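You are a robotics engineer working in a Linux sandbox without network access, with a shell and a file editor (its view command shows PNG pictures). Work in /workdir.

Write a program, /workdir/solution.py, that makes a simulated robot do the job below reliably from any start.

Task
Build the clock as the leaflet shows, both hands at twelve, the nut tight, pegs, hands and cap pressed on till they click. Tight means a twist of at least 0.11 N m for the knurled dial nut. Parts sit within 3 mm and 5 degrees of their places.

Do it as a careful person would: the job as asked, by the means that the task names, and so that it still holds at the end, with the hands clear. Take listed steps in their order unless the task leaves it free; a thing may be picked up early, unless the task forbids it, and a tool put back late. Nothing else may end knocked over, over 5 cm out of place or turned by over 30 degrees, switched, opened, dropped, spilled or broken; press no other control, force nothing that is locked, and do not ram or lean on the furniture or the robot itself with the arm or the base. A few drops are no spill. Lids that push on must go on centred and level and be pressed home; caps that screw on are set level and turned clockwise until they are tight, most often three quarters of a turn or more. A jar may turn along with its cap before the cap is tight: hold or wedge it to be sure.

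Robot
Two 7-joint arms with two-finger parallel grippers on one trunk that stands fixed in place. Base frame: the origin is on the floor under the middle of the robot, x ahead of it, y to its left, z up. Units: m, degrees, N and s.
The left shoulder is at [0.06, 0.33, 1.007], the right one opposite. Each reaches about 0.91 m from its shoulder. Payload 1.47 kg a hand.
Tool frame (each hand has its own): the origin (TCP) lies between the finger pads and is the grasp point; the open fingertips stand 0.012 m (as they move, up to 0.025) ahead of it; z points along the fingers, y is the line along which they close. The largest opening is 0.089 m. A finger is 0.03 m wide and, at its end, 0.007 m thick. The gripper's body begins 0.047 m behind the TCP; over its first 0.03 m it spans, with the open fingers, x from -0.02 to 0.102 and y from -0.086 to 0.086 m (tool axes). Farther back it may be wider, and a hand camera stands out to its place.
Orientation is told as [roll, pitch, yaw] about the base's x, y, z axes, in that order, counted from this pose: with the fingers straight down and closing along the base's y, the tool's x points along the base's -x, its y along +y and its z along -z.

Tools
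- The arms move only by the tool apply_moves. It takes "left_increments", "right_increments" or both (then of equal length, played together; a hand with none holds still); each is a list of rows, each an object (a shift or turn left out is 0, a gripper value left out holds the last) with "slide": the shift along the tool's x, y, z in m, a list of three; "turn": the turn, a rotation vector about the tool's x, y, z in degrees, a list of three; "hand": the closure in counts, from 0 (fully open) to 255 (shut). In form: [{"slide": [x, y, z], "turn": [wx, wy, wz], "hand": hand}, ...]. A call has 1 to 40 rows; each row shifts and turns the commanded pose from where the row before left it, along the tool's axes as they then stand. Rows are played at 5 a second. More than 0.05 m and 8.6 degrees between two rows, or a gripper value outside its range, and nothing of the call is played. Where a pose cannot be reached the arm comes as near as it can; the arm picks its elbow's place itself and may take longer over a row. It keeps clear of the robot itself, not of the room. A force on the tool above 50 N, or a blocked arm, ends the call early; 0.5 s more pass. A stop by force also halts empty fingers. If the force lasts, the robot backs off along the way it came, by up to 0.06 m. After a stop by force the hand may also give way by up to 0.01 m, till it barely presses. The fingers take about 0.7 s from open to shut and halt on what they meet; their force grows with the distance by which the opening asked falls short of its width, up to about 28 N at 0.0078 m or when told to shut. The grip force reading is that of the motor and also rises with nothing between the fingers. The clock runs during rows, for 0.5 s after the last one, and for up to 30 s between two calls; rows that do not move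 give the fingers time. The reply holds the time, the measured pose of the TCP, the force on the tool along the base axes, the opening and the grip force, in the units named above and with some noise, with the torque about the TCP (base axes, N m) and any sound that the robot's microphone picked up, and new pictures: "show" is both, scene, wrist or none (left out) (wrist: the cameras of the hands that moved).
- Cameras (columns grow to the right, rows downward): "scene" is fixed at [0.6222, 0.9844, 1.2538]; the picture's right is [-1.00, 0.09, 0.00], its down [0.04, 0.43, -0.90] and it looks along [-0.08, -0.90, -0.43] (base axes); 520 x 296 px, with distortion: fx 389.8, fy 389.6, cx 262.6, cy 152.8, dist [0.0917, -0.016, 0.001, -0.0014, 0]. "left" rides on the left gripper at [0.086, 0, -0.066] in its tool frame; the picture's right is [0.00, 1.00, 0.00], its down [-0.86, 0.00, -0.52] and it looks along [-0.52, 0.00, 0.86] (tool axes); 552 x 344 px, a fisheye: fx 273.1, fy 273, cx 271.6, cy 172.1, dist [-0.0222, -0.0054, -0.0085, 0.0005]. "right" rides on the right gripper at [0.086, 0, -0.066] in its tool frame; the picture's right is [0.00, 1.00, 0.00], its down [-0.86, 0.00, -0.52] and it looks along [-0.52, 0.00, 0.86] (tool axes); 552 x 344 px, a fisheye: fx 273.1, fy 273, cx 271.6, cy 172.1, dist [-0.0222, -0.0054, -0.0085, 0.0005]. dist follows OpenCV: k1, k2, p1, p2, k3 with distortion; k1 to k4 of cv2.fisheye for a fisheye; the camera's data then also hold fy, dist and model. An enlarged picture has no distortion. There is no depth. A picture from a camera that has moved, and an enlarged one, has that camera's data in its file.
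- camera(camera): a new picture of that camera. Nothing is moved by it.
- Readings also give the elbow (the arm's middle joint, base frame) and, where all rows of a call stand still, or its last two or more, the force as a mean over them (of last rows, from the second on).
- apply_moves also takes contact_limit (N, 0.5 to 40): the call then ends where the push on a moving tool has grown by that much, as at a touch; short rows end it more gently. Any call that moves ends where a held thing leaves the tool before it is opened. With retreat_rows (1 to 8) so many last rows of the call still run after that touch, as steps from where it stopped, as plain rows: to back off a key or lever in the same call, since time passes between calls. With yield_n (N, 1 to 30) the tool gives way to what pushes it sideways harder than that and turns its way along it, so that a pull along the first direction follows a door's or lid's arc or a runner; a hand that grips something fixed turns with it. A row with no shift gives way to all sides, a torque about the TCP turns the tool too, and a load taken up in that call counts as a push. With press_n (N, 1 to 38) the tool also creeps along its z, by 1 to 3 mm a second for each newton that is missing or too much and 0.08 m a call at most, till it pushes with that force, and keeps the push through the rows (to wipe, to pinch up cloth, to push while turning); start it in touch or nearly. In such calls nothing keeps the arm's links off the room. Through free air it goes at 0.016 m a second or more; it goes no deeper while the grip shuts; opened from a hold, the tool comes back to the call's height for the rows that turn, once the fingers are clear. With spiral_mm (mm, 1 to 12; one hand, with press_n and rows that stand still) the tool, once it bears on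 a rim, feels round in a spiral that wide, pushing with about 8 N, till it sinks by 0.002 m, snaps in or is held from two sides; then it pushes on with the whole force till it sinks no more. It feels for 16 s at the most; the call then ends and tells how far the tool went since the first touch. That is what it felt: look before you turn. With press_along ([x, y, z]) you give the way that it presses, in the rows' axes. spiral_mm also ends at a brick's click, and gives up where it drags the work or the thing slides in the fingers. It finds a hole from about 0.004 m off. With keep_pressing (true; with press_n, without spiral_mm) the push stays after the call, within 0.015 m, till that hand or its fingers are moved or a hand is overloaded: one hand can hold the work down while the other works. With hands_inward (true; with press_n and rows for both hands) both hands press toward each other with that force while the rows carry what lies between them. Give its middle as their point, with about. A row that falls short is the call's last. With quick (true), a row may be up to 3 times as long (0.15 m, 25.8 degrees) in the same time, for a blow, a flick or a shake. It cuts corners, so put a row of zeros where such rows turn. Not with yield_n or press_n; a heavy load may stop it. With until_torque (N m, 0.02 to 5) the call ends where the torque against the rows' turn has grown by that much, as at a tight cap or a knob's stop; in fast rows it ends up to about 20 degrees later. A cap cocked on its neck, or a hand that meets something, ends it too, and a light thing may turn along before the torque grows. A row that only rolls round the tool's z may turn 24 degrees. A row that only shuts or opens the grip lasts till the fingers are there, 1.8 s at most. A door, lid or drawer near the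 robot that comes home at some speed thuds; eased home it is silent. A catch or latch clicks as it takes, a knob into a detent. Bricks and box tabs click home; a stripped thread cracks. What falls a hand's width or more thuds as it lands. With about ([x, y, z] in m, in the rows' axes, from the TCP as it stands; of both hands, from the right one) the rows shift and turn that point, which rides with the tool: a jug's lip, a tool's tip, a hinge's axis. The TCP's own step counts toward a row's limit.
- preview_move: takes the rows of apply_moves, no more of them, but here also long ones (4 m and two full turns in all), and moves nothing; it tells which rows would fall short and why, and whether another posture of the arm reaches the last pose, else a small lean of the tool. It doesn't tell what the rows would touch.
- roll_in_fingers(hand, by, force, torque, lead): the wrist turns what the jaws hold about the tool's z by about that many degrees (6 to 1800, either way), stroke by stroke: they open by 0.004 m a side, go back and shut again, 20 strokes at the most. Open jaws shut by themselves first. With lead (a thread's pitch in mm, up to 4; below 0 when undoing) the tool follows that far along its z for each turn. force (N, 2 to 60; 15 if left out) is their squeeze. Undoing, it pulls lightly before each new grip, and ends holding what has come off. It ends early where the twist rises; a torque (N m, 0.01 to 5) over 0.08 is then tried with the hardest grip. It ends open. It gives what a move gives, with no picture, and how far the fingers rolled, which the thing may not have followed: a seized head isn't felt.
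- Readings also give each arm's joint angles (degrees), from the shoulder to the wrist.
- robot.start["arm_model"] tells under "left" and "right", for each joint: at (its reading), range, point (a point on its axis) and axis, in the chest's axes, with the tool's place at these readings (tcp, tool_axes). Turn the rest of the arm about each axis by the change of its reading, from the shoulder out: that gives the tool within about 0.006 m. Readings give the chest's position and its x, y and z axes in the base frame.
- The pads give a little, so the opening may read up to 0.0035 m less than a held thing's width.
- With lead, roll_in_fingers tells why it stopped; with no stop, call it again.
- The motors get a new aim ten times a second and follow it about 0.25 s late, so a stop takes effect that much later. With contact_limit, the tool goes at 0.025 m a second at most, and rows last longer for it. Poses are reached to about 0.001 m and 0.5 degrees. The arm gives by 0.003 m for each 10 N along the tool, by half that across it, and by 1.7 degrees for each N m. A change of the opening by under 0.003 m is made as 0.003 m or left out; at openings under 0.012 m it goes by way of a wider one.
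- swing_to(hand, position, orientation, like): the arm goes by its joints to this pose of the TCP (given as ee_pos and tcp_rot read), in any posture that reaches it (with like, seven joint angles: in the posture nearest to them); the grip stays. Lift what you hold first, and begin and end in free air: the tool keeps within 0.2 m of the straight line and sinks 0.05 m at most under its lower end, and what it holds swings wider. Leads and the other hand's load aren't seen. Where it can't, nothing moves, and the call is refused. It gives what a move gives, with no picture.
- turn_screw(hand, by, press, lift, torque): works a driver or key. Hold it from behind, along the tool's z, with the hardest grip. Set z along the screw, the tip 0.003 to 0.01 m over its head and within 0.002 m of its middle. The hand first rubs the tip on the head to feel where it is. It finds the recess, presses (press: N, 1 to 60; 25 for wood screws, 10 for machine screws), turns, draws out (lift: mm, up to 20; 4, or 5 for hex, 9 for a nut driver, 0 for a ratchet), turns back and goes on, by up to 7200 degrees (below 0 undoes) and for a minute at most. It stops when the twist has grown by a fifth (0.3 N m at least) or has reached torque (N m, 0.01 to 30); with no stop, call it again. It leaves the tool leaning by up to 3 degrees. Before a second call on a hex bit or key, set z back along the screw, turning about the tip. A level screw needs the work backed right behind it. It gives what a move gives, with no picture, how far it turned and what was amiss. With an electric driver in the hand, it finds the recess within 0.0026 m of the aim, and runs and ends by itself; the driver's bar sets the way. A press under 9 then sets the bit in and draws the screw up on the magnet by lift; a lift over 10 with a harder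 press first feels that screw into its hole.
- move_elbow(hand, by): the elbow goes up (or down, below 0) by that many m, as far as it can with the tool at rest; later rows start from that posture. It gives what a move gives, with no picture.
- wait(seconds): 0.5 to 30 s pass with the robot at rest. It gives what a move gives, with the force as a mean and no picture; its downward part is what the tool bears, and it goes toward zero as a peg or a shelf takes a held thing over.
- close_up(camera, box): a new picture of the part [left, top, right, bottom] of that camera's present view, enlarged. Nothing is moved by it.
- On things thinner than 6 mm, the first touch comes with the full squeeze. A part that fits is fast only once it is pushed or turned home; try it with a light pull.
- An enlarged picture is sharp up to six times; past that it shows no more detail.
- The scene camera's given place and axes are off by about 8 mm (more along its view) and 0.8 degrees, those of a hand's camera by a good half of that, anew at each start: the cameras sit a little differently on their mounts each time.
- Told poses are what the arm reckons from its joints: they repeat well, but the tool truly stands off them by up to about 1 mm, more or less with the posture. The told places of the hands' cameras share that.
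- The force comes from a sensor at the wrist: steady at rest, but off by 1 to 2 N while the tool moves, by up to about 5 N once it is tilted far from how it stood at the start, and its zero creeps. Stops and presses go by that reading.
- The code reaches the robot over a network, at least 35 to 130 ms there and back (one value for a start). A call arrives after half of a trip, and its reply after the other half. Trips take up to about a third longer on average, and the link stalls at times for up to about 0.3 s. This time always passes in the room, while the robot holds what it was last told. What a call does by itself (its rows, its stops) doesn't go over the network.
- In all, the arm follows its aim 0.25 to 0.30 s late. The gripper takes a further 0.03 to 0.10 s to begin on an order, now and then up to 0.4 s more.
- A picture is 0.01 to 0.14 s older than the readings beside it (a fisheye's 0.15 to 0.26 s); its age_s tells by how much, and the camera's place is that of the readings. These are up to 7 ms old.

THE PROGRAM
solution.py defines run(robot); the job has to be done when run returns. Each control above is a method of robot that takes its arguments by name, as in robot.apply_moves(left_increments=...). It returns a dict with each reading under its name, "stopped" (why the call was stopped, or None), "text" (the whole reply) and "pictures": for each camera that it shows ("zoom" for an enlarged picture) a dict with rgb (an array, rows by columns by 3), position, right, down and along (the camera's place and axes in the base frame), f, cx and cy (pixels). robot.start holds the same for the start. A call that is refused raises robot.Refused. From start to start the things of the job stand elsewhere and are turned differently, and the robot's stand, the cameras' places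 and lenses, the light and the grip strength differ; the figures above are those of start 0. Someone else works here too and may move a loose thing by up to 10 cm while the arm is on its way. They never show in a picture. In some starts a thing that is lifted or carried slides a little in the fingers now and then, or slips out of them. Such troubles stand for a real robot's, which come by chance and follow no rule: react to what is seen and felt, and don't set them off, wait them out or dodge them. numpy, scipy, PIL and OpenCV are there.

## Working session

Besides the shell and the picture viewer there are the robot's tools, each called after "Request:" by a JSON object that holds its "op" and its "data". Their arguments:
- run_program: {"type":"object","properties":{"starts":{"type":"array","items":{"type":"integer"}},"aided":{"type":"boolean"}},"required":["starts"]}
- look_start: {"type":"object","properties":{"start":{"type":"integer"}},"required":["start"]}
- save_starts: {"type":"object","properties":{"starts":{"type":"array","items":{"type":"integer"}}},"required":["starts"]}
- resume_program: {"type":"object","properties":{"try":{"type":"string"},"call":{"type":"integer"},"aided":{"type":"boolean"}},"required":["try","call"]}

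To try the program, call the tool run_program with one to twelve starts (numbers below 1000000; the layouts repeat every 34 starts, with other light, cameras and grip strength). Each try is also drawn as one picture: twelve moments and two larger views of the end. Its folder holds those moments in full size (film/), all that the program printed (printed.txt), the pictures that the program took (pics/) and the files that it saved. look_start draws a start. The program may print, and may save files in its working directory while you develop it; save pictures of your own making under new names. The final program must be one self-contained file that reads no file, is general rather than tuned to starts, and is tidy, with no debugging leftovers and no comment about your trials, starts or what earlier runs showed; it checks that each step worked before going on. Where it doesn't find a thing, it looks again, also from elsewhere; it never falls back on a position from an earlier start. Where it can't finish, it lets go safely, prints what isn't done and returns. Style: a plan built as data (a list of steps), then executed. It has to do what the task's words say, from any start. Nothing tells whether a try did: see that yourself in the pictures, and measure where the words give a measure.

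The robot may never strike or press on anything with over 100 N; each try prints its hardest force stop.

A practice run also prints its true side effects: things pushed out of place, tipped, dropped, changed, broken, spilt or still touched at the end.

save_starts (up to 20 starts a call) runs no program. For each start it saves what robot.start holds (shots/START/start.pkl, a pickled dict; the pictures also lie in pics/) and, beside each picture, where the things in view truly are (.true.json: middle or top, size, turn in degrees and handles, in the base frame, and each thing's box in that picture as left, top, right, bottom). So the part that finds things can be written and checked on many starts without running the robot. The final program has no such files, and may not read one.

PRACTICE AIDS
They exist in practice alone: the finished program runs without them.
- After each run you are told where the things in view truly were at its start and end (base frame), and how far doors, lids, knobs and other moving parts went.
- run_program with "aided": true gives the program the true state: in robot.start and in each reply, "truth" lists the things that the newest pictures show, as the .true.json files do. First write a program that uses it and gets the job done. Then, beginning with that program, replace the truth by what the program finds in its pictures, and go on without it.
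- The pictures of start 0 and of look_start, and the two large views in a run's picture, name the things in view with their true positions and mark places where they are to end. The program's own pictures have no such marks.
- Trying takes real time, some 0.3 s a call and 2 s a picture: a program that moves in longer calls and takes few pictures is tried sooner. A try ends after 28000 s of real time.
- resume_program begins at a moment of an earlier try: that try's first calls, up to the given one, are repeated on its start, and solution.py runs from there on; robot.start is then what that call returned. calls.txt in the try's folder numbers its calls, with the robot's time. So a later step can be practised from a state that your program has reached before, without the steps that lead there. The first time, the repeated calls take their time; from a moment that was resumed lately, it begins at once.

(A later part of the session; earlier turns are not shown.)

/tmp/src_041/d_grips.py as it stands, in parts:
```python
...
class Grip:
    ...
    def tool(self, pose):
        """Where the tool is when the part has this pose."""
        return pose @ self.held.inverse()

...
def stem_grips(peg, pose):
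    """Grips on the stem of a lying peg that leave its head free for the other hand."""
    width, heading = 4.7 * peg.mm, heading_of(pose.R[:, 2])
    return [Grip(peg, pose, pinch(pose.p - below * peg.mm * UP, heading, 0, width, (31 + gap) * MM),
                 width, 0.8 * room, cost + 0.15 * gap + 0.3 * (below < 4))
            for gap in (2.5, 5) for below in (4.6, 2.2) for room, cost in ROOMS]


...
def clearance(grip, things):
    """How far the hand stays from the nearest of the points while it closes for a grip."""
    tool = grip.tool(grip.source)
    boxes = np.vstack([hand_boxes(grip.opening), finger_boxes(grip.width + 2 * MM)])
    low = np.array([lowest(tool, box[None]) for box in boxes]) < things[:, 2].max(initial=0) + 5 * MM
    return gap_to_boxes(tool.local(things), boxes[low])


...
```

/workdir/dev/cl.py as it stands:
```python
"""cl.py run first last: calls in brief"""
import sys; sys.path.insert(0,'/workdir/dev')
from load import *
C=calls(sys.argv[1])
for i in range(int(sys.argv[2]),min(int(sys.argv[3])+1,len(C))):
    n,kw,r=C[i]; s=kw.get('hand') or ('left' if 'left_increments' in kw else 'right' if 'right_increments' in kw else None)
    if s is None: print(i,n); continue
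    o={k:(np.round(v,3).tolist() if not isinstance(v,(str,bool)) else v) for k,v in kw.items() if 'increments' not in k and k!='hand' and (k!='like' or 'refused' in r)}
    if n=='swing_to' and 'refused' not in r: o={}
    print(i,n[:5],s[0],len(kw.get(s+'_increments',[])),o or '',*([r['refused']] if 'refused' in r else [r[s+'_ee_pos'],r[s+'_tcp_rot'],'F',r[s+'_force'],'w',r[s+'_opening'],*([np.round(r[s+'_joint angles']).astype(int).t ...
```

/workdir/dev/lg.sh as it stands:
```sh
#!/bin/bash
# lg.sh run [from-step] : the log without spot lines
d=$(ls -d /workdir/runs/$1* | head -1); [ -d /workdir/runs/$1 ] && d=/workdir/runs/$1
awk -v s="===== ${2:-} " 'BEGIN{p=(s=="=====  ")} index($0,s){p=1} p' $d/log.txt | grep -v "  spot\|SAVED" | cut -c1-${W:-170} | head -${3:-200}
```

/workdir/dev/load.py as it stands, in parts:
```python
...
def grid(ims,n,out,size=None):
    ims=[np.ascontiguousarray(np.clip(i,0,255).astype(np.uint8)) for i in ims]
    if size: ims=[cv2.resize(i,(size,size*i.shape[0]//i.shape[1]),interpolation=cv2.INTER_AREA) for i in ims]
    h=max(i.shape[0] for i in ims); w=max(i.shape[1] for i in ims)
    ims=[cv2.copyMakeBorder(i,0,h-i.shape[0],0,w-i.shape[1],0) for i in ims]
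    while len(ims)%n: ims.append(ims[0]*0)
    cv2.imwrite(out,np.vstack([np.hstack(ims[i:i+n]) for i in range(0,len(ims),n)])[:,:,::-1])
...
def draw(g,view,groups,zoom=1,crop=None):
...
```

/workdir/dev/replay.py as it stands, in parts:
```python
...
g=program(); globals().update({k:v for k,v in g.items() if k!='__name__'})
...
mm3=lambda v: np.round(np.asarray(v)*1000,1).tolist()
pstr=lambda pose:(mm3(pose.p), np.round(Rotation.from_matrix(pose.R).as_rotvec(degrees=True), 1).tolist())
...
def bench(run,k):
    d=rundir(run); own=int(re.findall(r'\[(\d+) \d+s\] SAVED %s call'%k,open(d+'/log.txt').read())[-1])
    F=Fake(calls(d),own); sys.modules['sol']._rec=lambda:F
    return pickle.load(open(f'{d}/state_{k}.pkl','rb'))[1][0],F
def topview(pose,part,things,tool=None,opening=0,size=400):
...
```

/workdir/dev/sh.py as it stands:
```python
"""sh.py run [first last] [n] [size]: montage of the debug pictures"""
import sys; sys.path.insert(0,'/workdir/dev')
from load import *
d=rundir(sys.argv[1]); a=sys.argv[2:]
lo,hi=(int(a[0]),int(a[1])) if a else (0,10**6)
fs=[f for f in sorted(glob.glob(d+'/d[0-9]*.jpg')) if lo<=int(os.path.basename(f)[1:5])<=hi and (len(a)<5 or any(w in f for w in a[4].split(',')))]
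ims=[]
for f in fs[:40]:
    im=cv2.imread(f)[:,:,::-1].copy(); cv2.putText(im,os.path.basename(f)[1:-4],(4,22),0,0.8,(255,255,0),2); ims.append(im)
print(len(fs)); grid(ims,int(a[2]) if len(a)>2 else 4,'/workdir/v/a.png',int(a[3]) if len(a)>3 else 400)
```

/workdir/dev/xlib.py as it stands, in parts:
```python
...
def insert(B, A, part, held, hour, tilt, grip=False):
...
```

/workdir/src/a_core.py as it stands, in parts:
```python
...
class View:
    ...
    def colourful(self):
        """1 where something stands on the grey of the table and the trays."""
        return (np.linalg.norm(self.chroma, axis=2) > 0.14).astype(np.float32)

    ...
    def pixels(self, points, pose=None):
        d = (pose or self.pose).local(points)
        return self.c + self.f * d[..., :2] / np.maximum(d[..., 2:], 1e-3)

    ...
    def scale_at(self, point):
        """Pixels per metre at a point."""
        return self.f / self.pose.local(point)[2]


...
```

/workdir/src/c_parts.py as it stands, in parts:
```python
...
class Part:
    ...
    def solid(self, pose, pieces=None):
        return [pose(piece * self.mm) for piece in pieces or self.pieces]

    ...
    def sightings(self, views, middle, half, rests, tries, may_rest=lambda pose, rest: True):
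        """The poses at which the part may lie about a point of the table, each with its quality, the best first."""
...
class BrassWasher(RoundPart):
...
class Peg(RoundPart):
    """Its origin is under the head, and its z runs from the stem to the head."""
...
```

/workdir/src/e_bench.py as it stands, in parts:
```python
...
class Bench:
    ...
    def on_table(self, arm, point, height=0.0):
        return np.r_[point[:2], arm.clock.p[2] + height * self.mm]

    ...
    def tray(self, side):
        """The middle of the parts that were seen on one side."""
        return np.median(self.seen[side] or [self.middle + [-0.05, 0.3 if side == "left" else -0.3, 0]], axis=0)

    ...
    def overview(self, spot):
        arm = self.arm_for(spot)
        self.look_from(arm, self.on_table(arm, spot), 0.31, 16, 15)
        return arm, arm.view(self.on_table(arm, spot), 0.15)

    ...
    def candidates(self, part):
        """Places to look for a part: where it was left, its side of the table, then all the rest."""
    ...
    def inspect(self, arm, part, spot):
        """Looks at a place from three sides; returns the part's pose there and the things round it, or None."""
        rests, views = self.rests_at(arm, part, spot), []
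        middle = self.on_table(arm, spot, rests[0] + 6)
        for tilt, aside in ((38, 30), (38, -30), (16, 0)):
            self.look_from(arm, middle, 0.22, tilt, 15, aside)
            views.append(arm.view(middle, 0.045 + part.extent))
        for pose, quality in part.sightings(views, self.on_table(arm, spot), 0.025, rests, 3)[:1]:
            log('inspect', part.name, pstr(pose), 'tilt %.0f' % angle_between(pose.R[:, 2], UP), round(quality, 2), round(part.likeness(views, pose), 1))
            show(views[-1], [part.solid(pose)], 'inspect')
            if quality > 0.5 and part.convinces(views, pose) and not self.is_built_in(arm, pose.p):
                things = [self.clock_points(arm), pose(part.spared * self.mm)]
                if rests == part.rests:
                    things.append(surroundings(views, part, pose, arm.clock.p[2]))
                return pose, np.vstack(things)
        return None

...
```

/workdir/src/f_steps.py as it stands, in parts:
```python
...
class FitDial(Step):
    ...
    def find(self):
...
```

View /workdir/v/a.png

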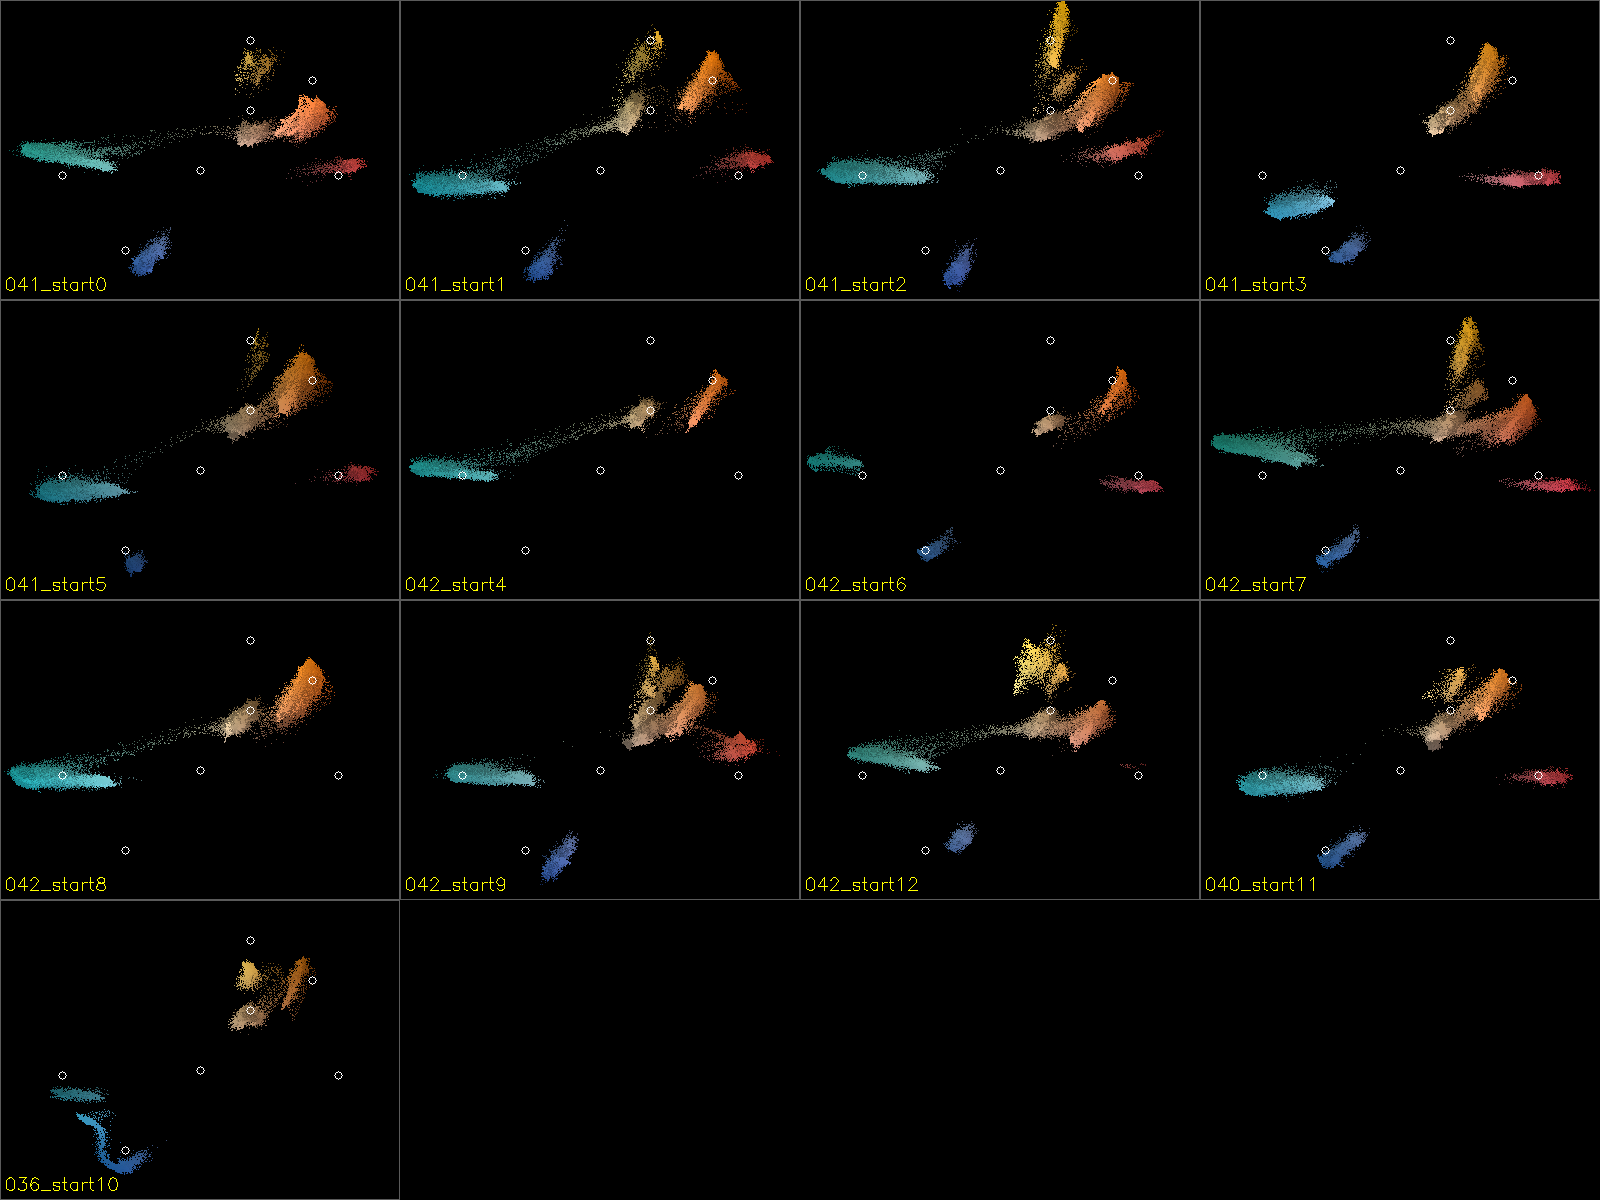

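```bash
cd /workdir && W=150 dev/lg.sh 042_start9 17 32; grep -h -A7 "inspect brass" runs/041*/log.txt runs/042_start7/log.txt | grep "feel\|in hand\|shaft" | cut -c1-120;  python dev/sh.py 042_start9 1880 2150 4 400 close,shaft,hand
```

```text
[1853 2386s] ===== 17 put the brass washer on the shaft cpu 64
[1913 2465s] inspect brass washer ([794.4, -370.0, 741.7], [1.2, 0.5, 0.5]) tilt 1 0.91 32.2
[1916 2469s] close [0.0, 0.1, 0.0] 0.86 w 20.7 cost 0.00 ([-12.4, 0.0, 23.2], [-169.3, 4.8, -54.2])
[1920 2474s] picked [-0.3, 0.2, 0.0] w 19.5 [ 0.2  0.  -0.5] 27.7
[1925 2480s] shaft [0.1, -0.2, 0.0] 1.0
[1926 2480s] in hand [-0.1, 0.1, 0.1] [-0.  -1.1 -0.7] 0.91
[1930 2488s] feel [0.0, 0.0, 0.0] [0.3, 0.4, 5.4] through 2.6
[1936 2495s] feel [0.7, 0.4, 0.0] [0.7, 0.6, 5.5] through 2.6
[1942 2502s] feel [0.0, 0.8, 0.0] [0.7, 0.4, 5.4] through 2.6
[1946 2506s] feel [-0.7, 0.4, 0.0] [0.4, 0.4, 5.5] through 2.6
[1948 2508s] feel [-0.7, -0.4, 0.0] [0.0, 0.3, 5.6] through 2.6
[1953 2514s] feel [0.0, -0.8, 0.0] [0.1, -0.1, 5.2] through 2.6
[1959 2520s] feel [0.7, -0.4, 0.0] [-0.1, -0.3, 5.5] through 2.6
[1964 2526s] feel [1.5, 0.4, 0.0] [-0.1, -0.4, 5.6] through 2.6
[1969 2533s] feel [1.1, 1.1, 0.0] [-0.1, -0.3, 5.6] through 2.6
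[1972 2536s] feel [0.4, 1.5, 0.0] [0.0, 0.5, 5.7] through 2.6
[1975 2540s] feel [-0.4, 1.5, 0.0] [0.1, 0.0, 5.4] through 2.6
[1978 2543s] feel [-1.1, 1.1, 0.0] [0.1, -0.1, 5.3] through 2.6
[1980 2545s] feel [-1.5, 0.4, 0.0] [0.3, 0.3, 5.6] through 2.6
[1985 2551s] feel [-1.5, -0.4, 0.0] [-0.2, -0.1, 5.3] through 2.6
[1990 2556s] feel [-1.1, -1.1, 0.0] [0.4, 0.0, 5.4] through 2.6
[1994 2561s] feel [-0.4, -1.5, 0.0] [0.2, 0.3, 5.5] through 2.6
[1997 2564s] feel [0.4, -1.5, 0.0] [0.1, -0.2, 5.5] through 2.6
[2003 2571s] feel [1.1, -1.1, 0.0] [0.3, 0.0, 5.6] through 2.6
[2009 2577s] feel [1.5, -0.4, 0.0] [0.1, 0.4, 5.3] through 2.6
[2009 2577s] TROUBLE the brass washer does not go into place
[2017 2586s] clock right [0.9, -0.6, 0.0] -0.61
[2018 2586s] sits ([0.0, 0.0, 0.0], [0.0, 0.0, 0.0]) 0.0 -0.8
[2024 2598s] laid [685.0, -268.1, 737.6] worth 7.6 [-0.2, 0.1, 4.2]
[2038 2616s] inspect brass washer ([684.9, -267.8, 742.1], [-0.4, 1.4, 2.8]) tilt 1 0.94 28.2
[2041 2619s] close [0.2, -0.1, 0.0] 0.91 w 20.7 cost 0.00 ([-12.4, 0.0, 23.2], [169.8, 4.1, 55.9])
[2046 2626s] picked [-0.4, -0.2, -0.4] w 20.5 [ 0.   0.  -0.5] 27.9
[246 333s] shaft [0.4, 0.1, 0.0] 1.0
[247 333s] in hand [0.1, 0.0, -0.1] [-0.   0.8 -0. ] 1.0
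[253 344s] feel [0.0, 0.0, 0.0] [-0.3, 0.4, -0.8] through 2.5
[203 281s] shaft [0.7, 0.3, 0.0] 0.93
[204 281s] in hand [-0.1, -0.1, -0.2] [ 0.   0.5 -0.2] 1.0
[207 288s] feel [0.0, 0.0, 0.0] [0.0, 0.1, 0.1] through 2.5
[258 344s] shaft [1.1, -0.3, 0.0] 1.0
[259 344s] in hand [0.6, 0.0, 0.2] [0.1 0.9 0.1] 1.0
[265 355s] feel [0.0, 0.0, 0.0] [-0.2, 0.2, -0.9] through 2.7
[241 336s] shaft [1.0, 0.5, 0.0] 1.0
[242 336s] in hand [0.1, 0.1, -0.2] [ 0.   0.6 -0. ] 0.97
[247 346s] feel [0.0, 0.0, 0.0] [0.1, 0.9, -0.7] through 2.5
[224 302s] shaft [0.5, -0.4, 0.0] 1.0
[225 302s] in hand [0.3, 0.0, 0.0] [0.  1.1 0. ] 1.0
[232 313s] feel [0.0, 0.0, 0.0] [0.7, -0.6, 3.5] through 2.6
[237 319s] feel [0.7, 0.4, 0.0] [0.1, 0.3, -0.1] through 2.6
[1230 1616s] shaft [-0.5, 0.1, 0.0] 1.0
[1231 1616s] in hand [0.3, 0.0, 0.0] [-0.   0.7  0. ] 1.0
[1238 1628s] feel [0.0, 0.0, 0.0] [0.7, -1.3, 2.6] through 2.5
[1243 1634s] feel [0.7, 0.4, 0.0] [-0.2, 0.8, -0.3] through 2.5
6
```

View /workdir/v/a.png

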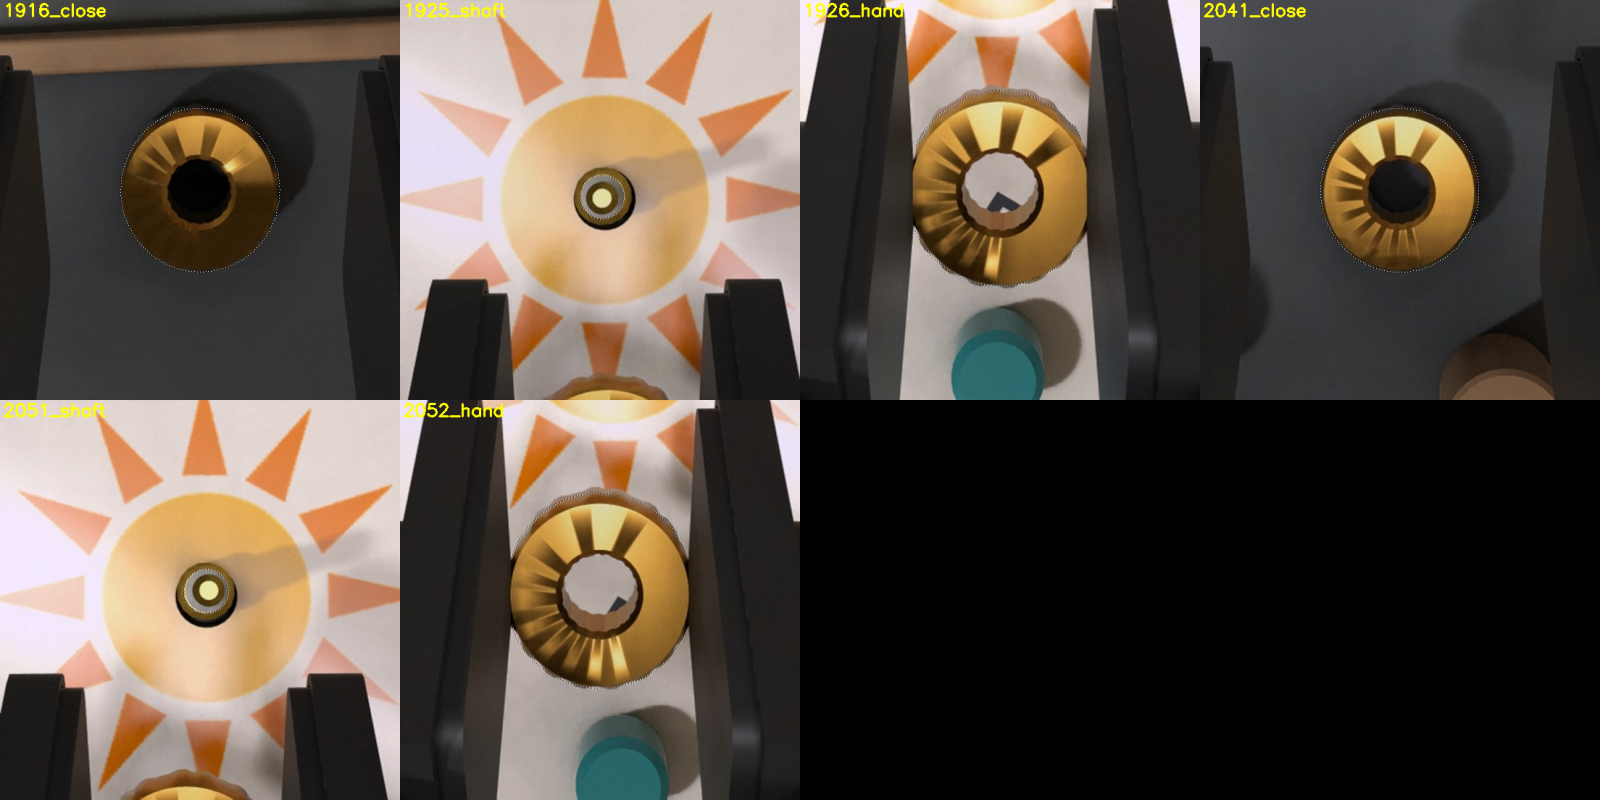

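```bash
cd /workdir && awk '/===== 17/{p=1} p' runs/042_start9/log.txt | head -24 | cut -c1-120; python - <<'E'
import sys; sys.path.insert(0,'dev')
from replay import *
B,F=bench('042_start9',17); print(np.array(B.seen['left']).T)
E
python dev/sh.py 042_start9 1853 1915 4 400 over,inspect; cp v/a.png v/b.png; python dev/sh.py 042_start8 210 325 4 400 inspect,close; python dev/cl.py 042_start8 219 222;  python dev/cl.py 042_start8 281 286
```

```text
[1853 2386s] ===== 17 put the brass washer on the shaft cpu 64
[1853 2386s] SAVED 17 call 1853
[1862 2395s]   spot brass washer [538.7, 398.9, 746.3] 0.28 27.3
[1870 2406s]   spot brass washer [665.7, -0.1, 759.9] 0.27 15.2
[1870 2406s]   spot brass washer [666.7, 13.6, 759.9] 0.16 8.7
[1880 2423s]   spot brass washer [766.3, -2.9, 731.3] 0.76 11.4
[1885 2431s]   spot brass washer [539.1, 400.4, 746.3] 0.33 23.9
[1893 2444s]   spot brass washer [607.4, -236.2, 731.3] 0.82 9.4
[1893 2444s]   spot brass washer [550.9, -236.1, 731.3] 1.0 7.4
[1893 2444s]   spot brass washer [550.6, -286.9, 731.3] 0.67 9.7
[1893 2444s]   spot brass washer [663.9, -236.5, 731.3] 0.5 11.2
[1893 2444s]   spot brass washer [606.7, -287.3, 731.3] 0.51 10.5
[1893 2444s]   spot brass washer [664.5, -184.7, 731.3] 0.48 10.8
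[1893 2444s]   spot brass washer [663.5, -288.1, 731.3] 0.44 11.5
[1896 2447s]   spot brass washer [655.4, -236.3, 731.3] 0.74 10.3
[1896 2447s]   spot brass washer [655.0, -287.7, 731.3] 0.6 10.4
[1896 2447s]   spot brass washer [729.3, -190.9, 731.3] 0.48 11.5
[1896 2447s]   spot brass washer [655.7, -186.3, 731.3] 0.56 8.8
[1896 2447s]   spot brass washer [600.1, -286.1, 737.3] 0.6 8.0
[1896 2447s]   spot brass washer [597.8, -184.2, 737.3] 0.83 3.6
[1899 2450s]   spot brass washer [606.8, -330.1, 731.3] 1.0 8.2
[1899 2450s]   spot brass washer [549.9, -278.2, 731.3] 0.92 8.7
[1899 2450s]   spot brass washer [662.8, -330.9, 731.3] 0.64 11.4
[1899 2450s]   spot brass washer [663.2, -279.6, 731.3] 0.59 11.6
[[0.54 0.57]
 [0.24 0.21]
 [0.74 0.73]]
14
9
219 apply r 5  [0.6205, -0.2896, 0.7963] [-0.1, 0.0, 167.6] F [0.2, 0.2, -0.2] w 0.0118 
220 apply r 2  [0.6205, -0.2896, 0.7965] [-0.1, 0.0, 167.6] F [0.2, 0.3, -0.5] w 0.0118 
221 apply r 2  [0.6213, -0.2906, 0.7967] [-0.1, 0.0, 167.6] F [0.0, 0.1, -0.5] w 0.0118 
222 apply r 8 {'contact_limit': 3} [0.621, -0.2901, 0.7804] [0.3, -0.1, 167.5] F [-0.3, 0.1, -0.2] w 0.0118 stopped in row 8 (right hand): the force on the to
281 swing r 0  [0.6509, -0.2185, 0.8746] [0.0, 0.0, -168.8] F [0.1, -0.1, -0.3] w 0.0226 
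282 apply r 4  [0.6515, -0.2186, 0.8071] [0.0, 0.0, -168.7] F [0.6, -0.1, 0.1] w 0.0226 
283 apply r 17 {'contact_limit': 2.5} [0.6513, -0.2182, 0.7763] [0.0, -0.1, -169.2] F [0.2, 0.1, 0.3] w 0.0226 stopped in row 15 (right hand): the force on the t
284 apply r 2  [0.6513, -0.2182, 0.7763] [0.0, -0.1, -169.2] F [0.3, 0.2, -0.1] w 0.0292 
285 apply r 7  [0.6511, -0.218, 0.8215] [0.0, 0.0, -169.2] F [0.1, 0.3, -0.4] w 0.0292 
286 apply r 3  [0.651, -0.2186, 0.874] [0.0, -0.1, -169.3] F [0.6, 0.1, -0.2] w 0.0292 
```

View /workdir/v/a.png

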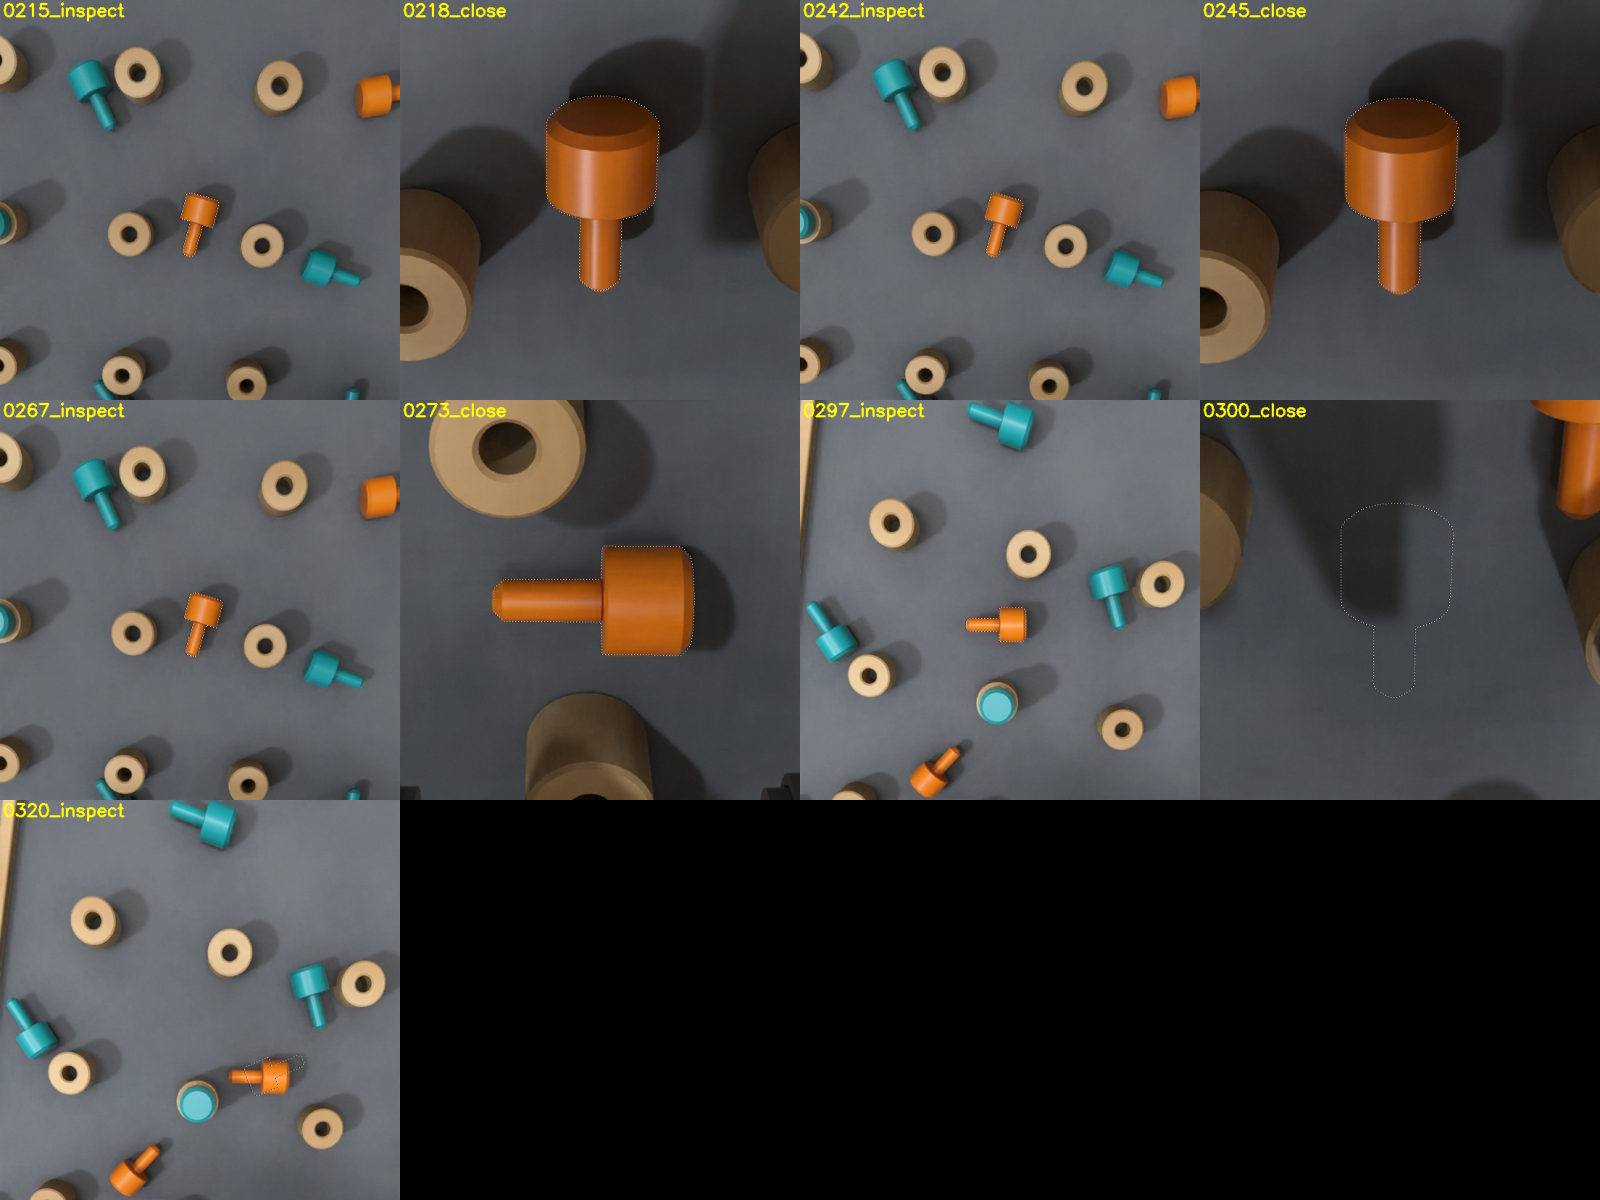

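```bash
cd /workdir && cat > dev/q1.py <<'E'
from replay import *
B,F=bench('042_start8',5); part=Peg(B.mm,'orange')
V=[]; s0=g['surroundings']
def sur(views,*a): V[:]=views; return s0(views,*a)
g['surroundings']=sur
arm,pose,things=B.find(part)
G=stem_grips(part,pose)
for x in G: print(round(x.cost,2),round(x.opening*1000,1),mm3(x.held.p),round(clearance(x,things)*1000,1))
ims=[topview(pose,part,things,G[2].tool(pose),G[2].opening)]+[v.rgb*(0.4+0.6*v.colourful()[...,None]) for v in V]
B,F=bench('042_start9',17); part=BrassWasher(B.mm)
arm,v=B.overview(B.tray('left'))
for pose,q in part.sightings([v],B.on_table(arm,B.tray('left')),0.17,part.rests,1)[:1]: print(pstr(pose),q); ims.append(draw(g,v,[part.solid(pose)],5,400))
ims.append(v.rgb)
import itertools
B,F=bench('042_start9',17); W=[]; sp=B.spot
B.spot=lambda arm,view,part,middle:(W.append((arm,view,middle)),[] if len(W)<2 else [(0,middle)])[1]
next(B.candidates(part)); arm,v,m=W[-1]
for pose,q in part.sightings([v],B.on_table(arm,m),0.14,part.rests,1)[:1]: print(pstr(pose),q); ims.append(draw(g,v,[part.solid(pose)],5,400))
ims.append(v.rgb)
grid(ims,4,'/workdir/v/a.png',400)
E
cd dev && python q1.py
```

```text
0.38 12.0 [18.5, 0.0, 20.0] -1.9
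0.88 8.4 [18.5, 0.0, 20.0] -1.7
0.68 12.0 [18.5, 0.0, 22.4] 0.6
1.18 8.4 [18.5, 0.0, 22.4] 0.7
0.75 12.0 [21.0, 0.0, 20.0] -1.9
1.25 8.4 [21.0, 0.0, 20.0] -1.1
1.05 12.0 [21.0, 0.0, 22.4] 0.6
1.55 8.4 [21.0, 0.0, 22.4] 0.7
```

View /workdir/v/a.png

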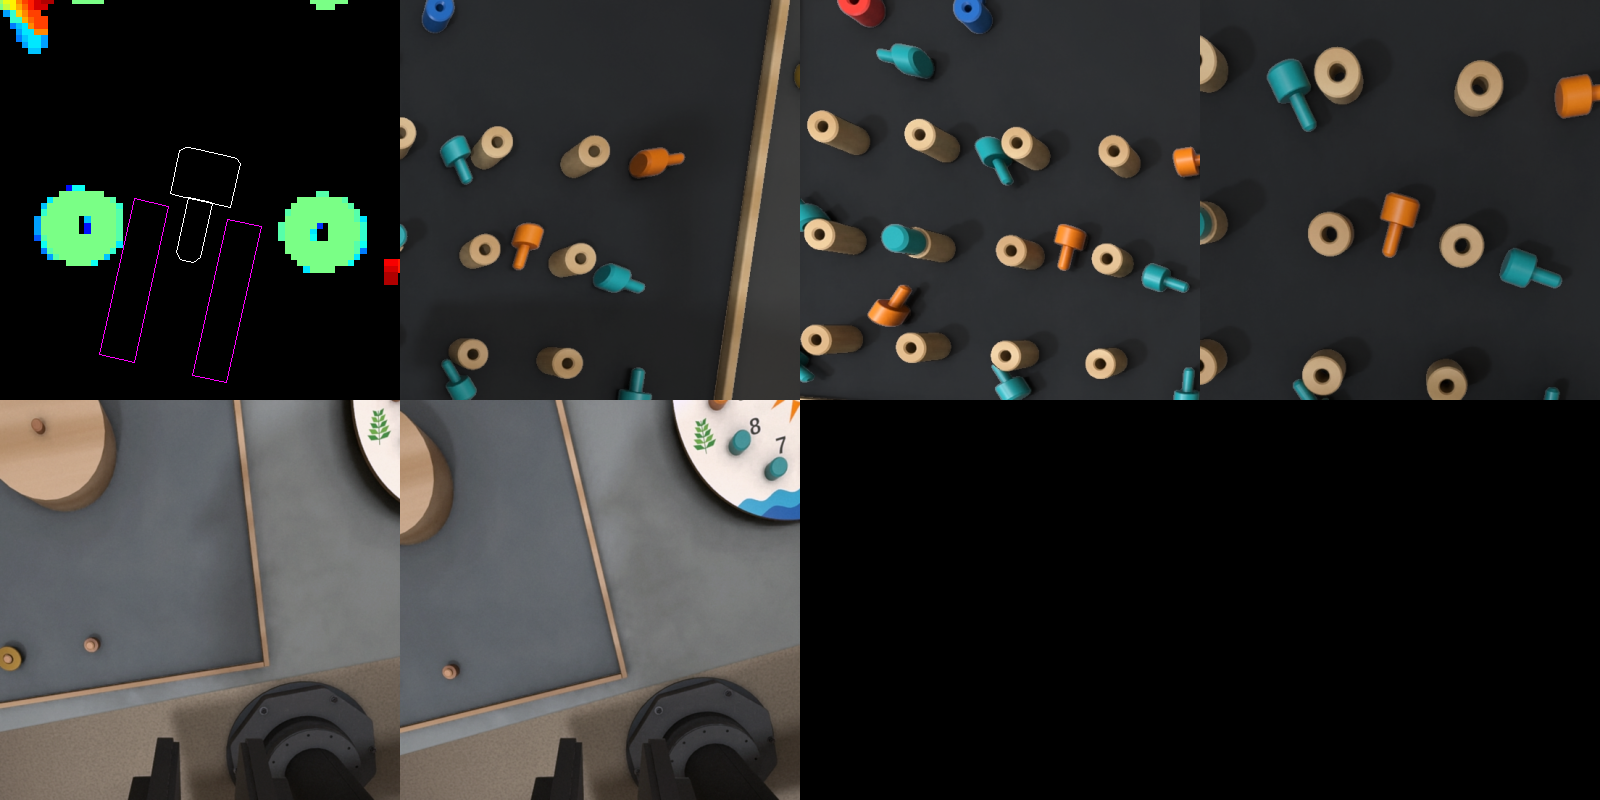

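```bash
cd /workdir && cat > dev/q1.py <<'E'
from replay import *
ims=[]
B,F=bench('042_start9',17); W=[]; part=BrassWasher(B.mm)
B.spot=lambda arm,view,part,middle:(W.append((arm,view,middle)),[] if F.i<1862 else [(0,middle)])[1]
next(B.candidates(part)); arm,v,m=W[-1]
for pose,q in part.sightings([v],B.on_table(arm,m),0.14,part.rests,1)[:1]:
    print(pstr(pose),q); ims.append(draw(g,v,[part.solid(pose)],5,400))
    c=v.pixels(pose.p); w=cv2.resize(cv2.getRectSubPix(v.warmth,(80,80),tuple(c)),(400,400)); ims.append(np.dstack([(w-w.min())*255/np.ptp(w)]*3)); print(np.ptp(w),v.scale_at(pose.p))
ims.append(v.rgb)
grid(ims,4,'/workdir/v/a.png',400)
E
cd dev && python q1.py; cd ..; grep -h "spot \(brass\|rubber\|nut\|movement\)" runs/04[12]*/log.txt | awk '$NF>12{print $4,$(NF-1)"/"$NF}' | awk '{a[$1]=a[$1]" "$2} END{for(k in a) print k,a[k]}' | cut -c1-900
```

```text
([538.7, 398.9, 746.3], [0.0, 0.0, 4.4]) 0.2777777777777778
0.8871584 1627.8551003453126
nut  0.38/13.8 0.3/12.8 0.38/13.6 1.0/27.4 0.39/12.6 0.35/12.9 0.31/13.0 0.19/15.5 0.21/15.6 0.22/13.5 0.98/23.9 0.45/13.4 0.29/12.4 0.24/14.1 0.22/13.1 0.3/14.8 0.55/12.2 0.45/13.1 0.43/13.0 0.3/15.1 0.33/13.0 0.27/13.5 0.46/14.8 1.0/31.7 0.65/13.5 0.24/12.1 0.25/13.1 1.0/31.2 0.56/18.3 0.63/12.6 0.23/13.7 0.23/13.4 0.63/12.1 0.31/16.3 0.41/15.1 1.0/38.6 0.28/13.0 1.0/21.3
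movement  0.6/36.2 0.74/28.0 0.78/63.5 0.63/54.3 0.69/57.1 0.73/56.6 0.73/53.7 0.69/30.8 0.58/46.6 0.52/38.4 0.51/38.3 0.49/28.4 0.74/32.7 0.6/37.8
rubber  1.0/12.4 0.2/13.0 1.0/15.6 0.32/12.5 0.26/13.9 0.25/13.6 0.2/13.2 0.18/13.5 1.0/19.9 1.0/17.4 1.0/18.6 0.97/15.2 0.96/18.0 0.96/15.8 0.84/12.4 1.0/14.0 0.14/13.1 0.15/14.1 0.13/14.1
brass  0.58/29.1 0.96/35.4 0.69/32.5 0.84/28.6 1.0/34.0 1.0/40.0 0.28/27.3 0.27/15.2 0.33/23.9 1.0/34.0
```

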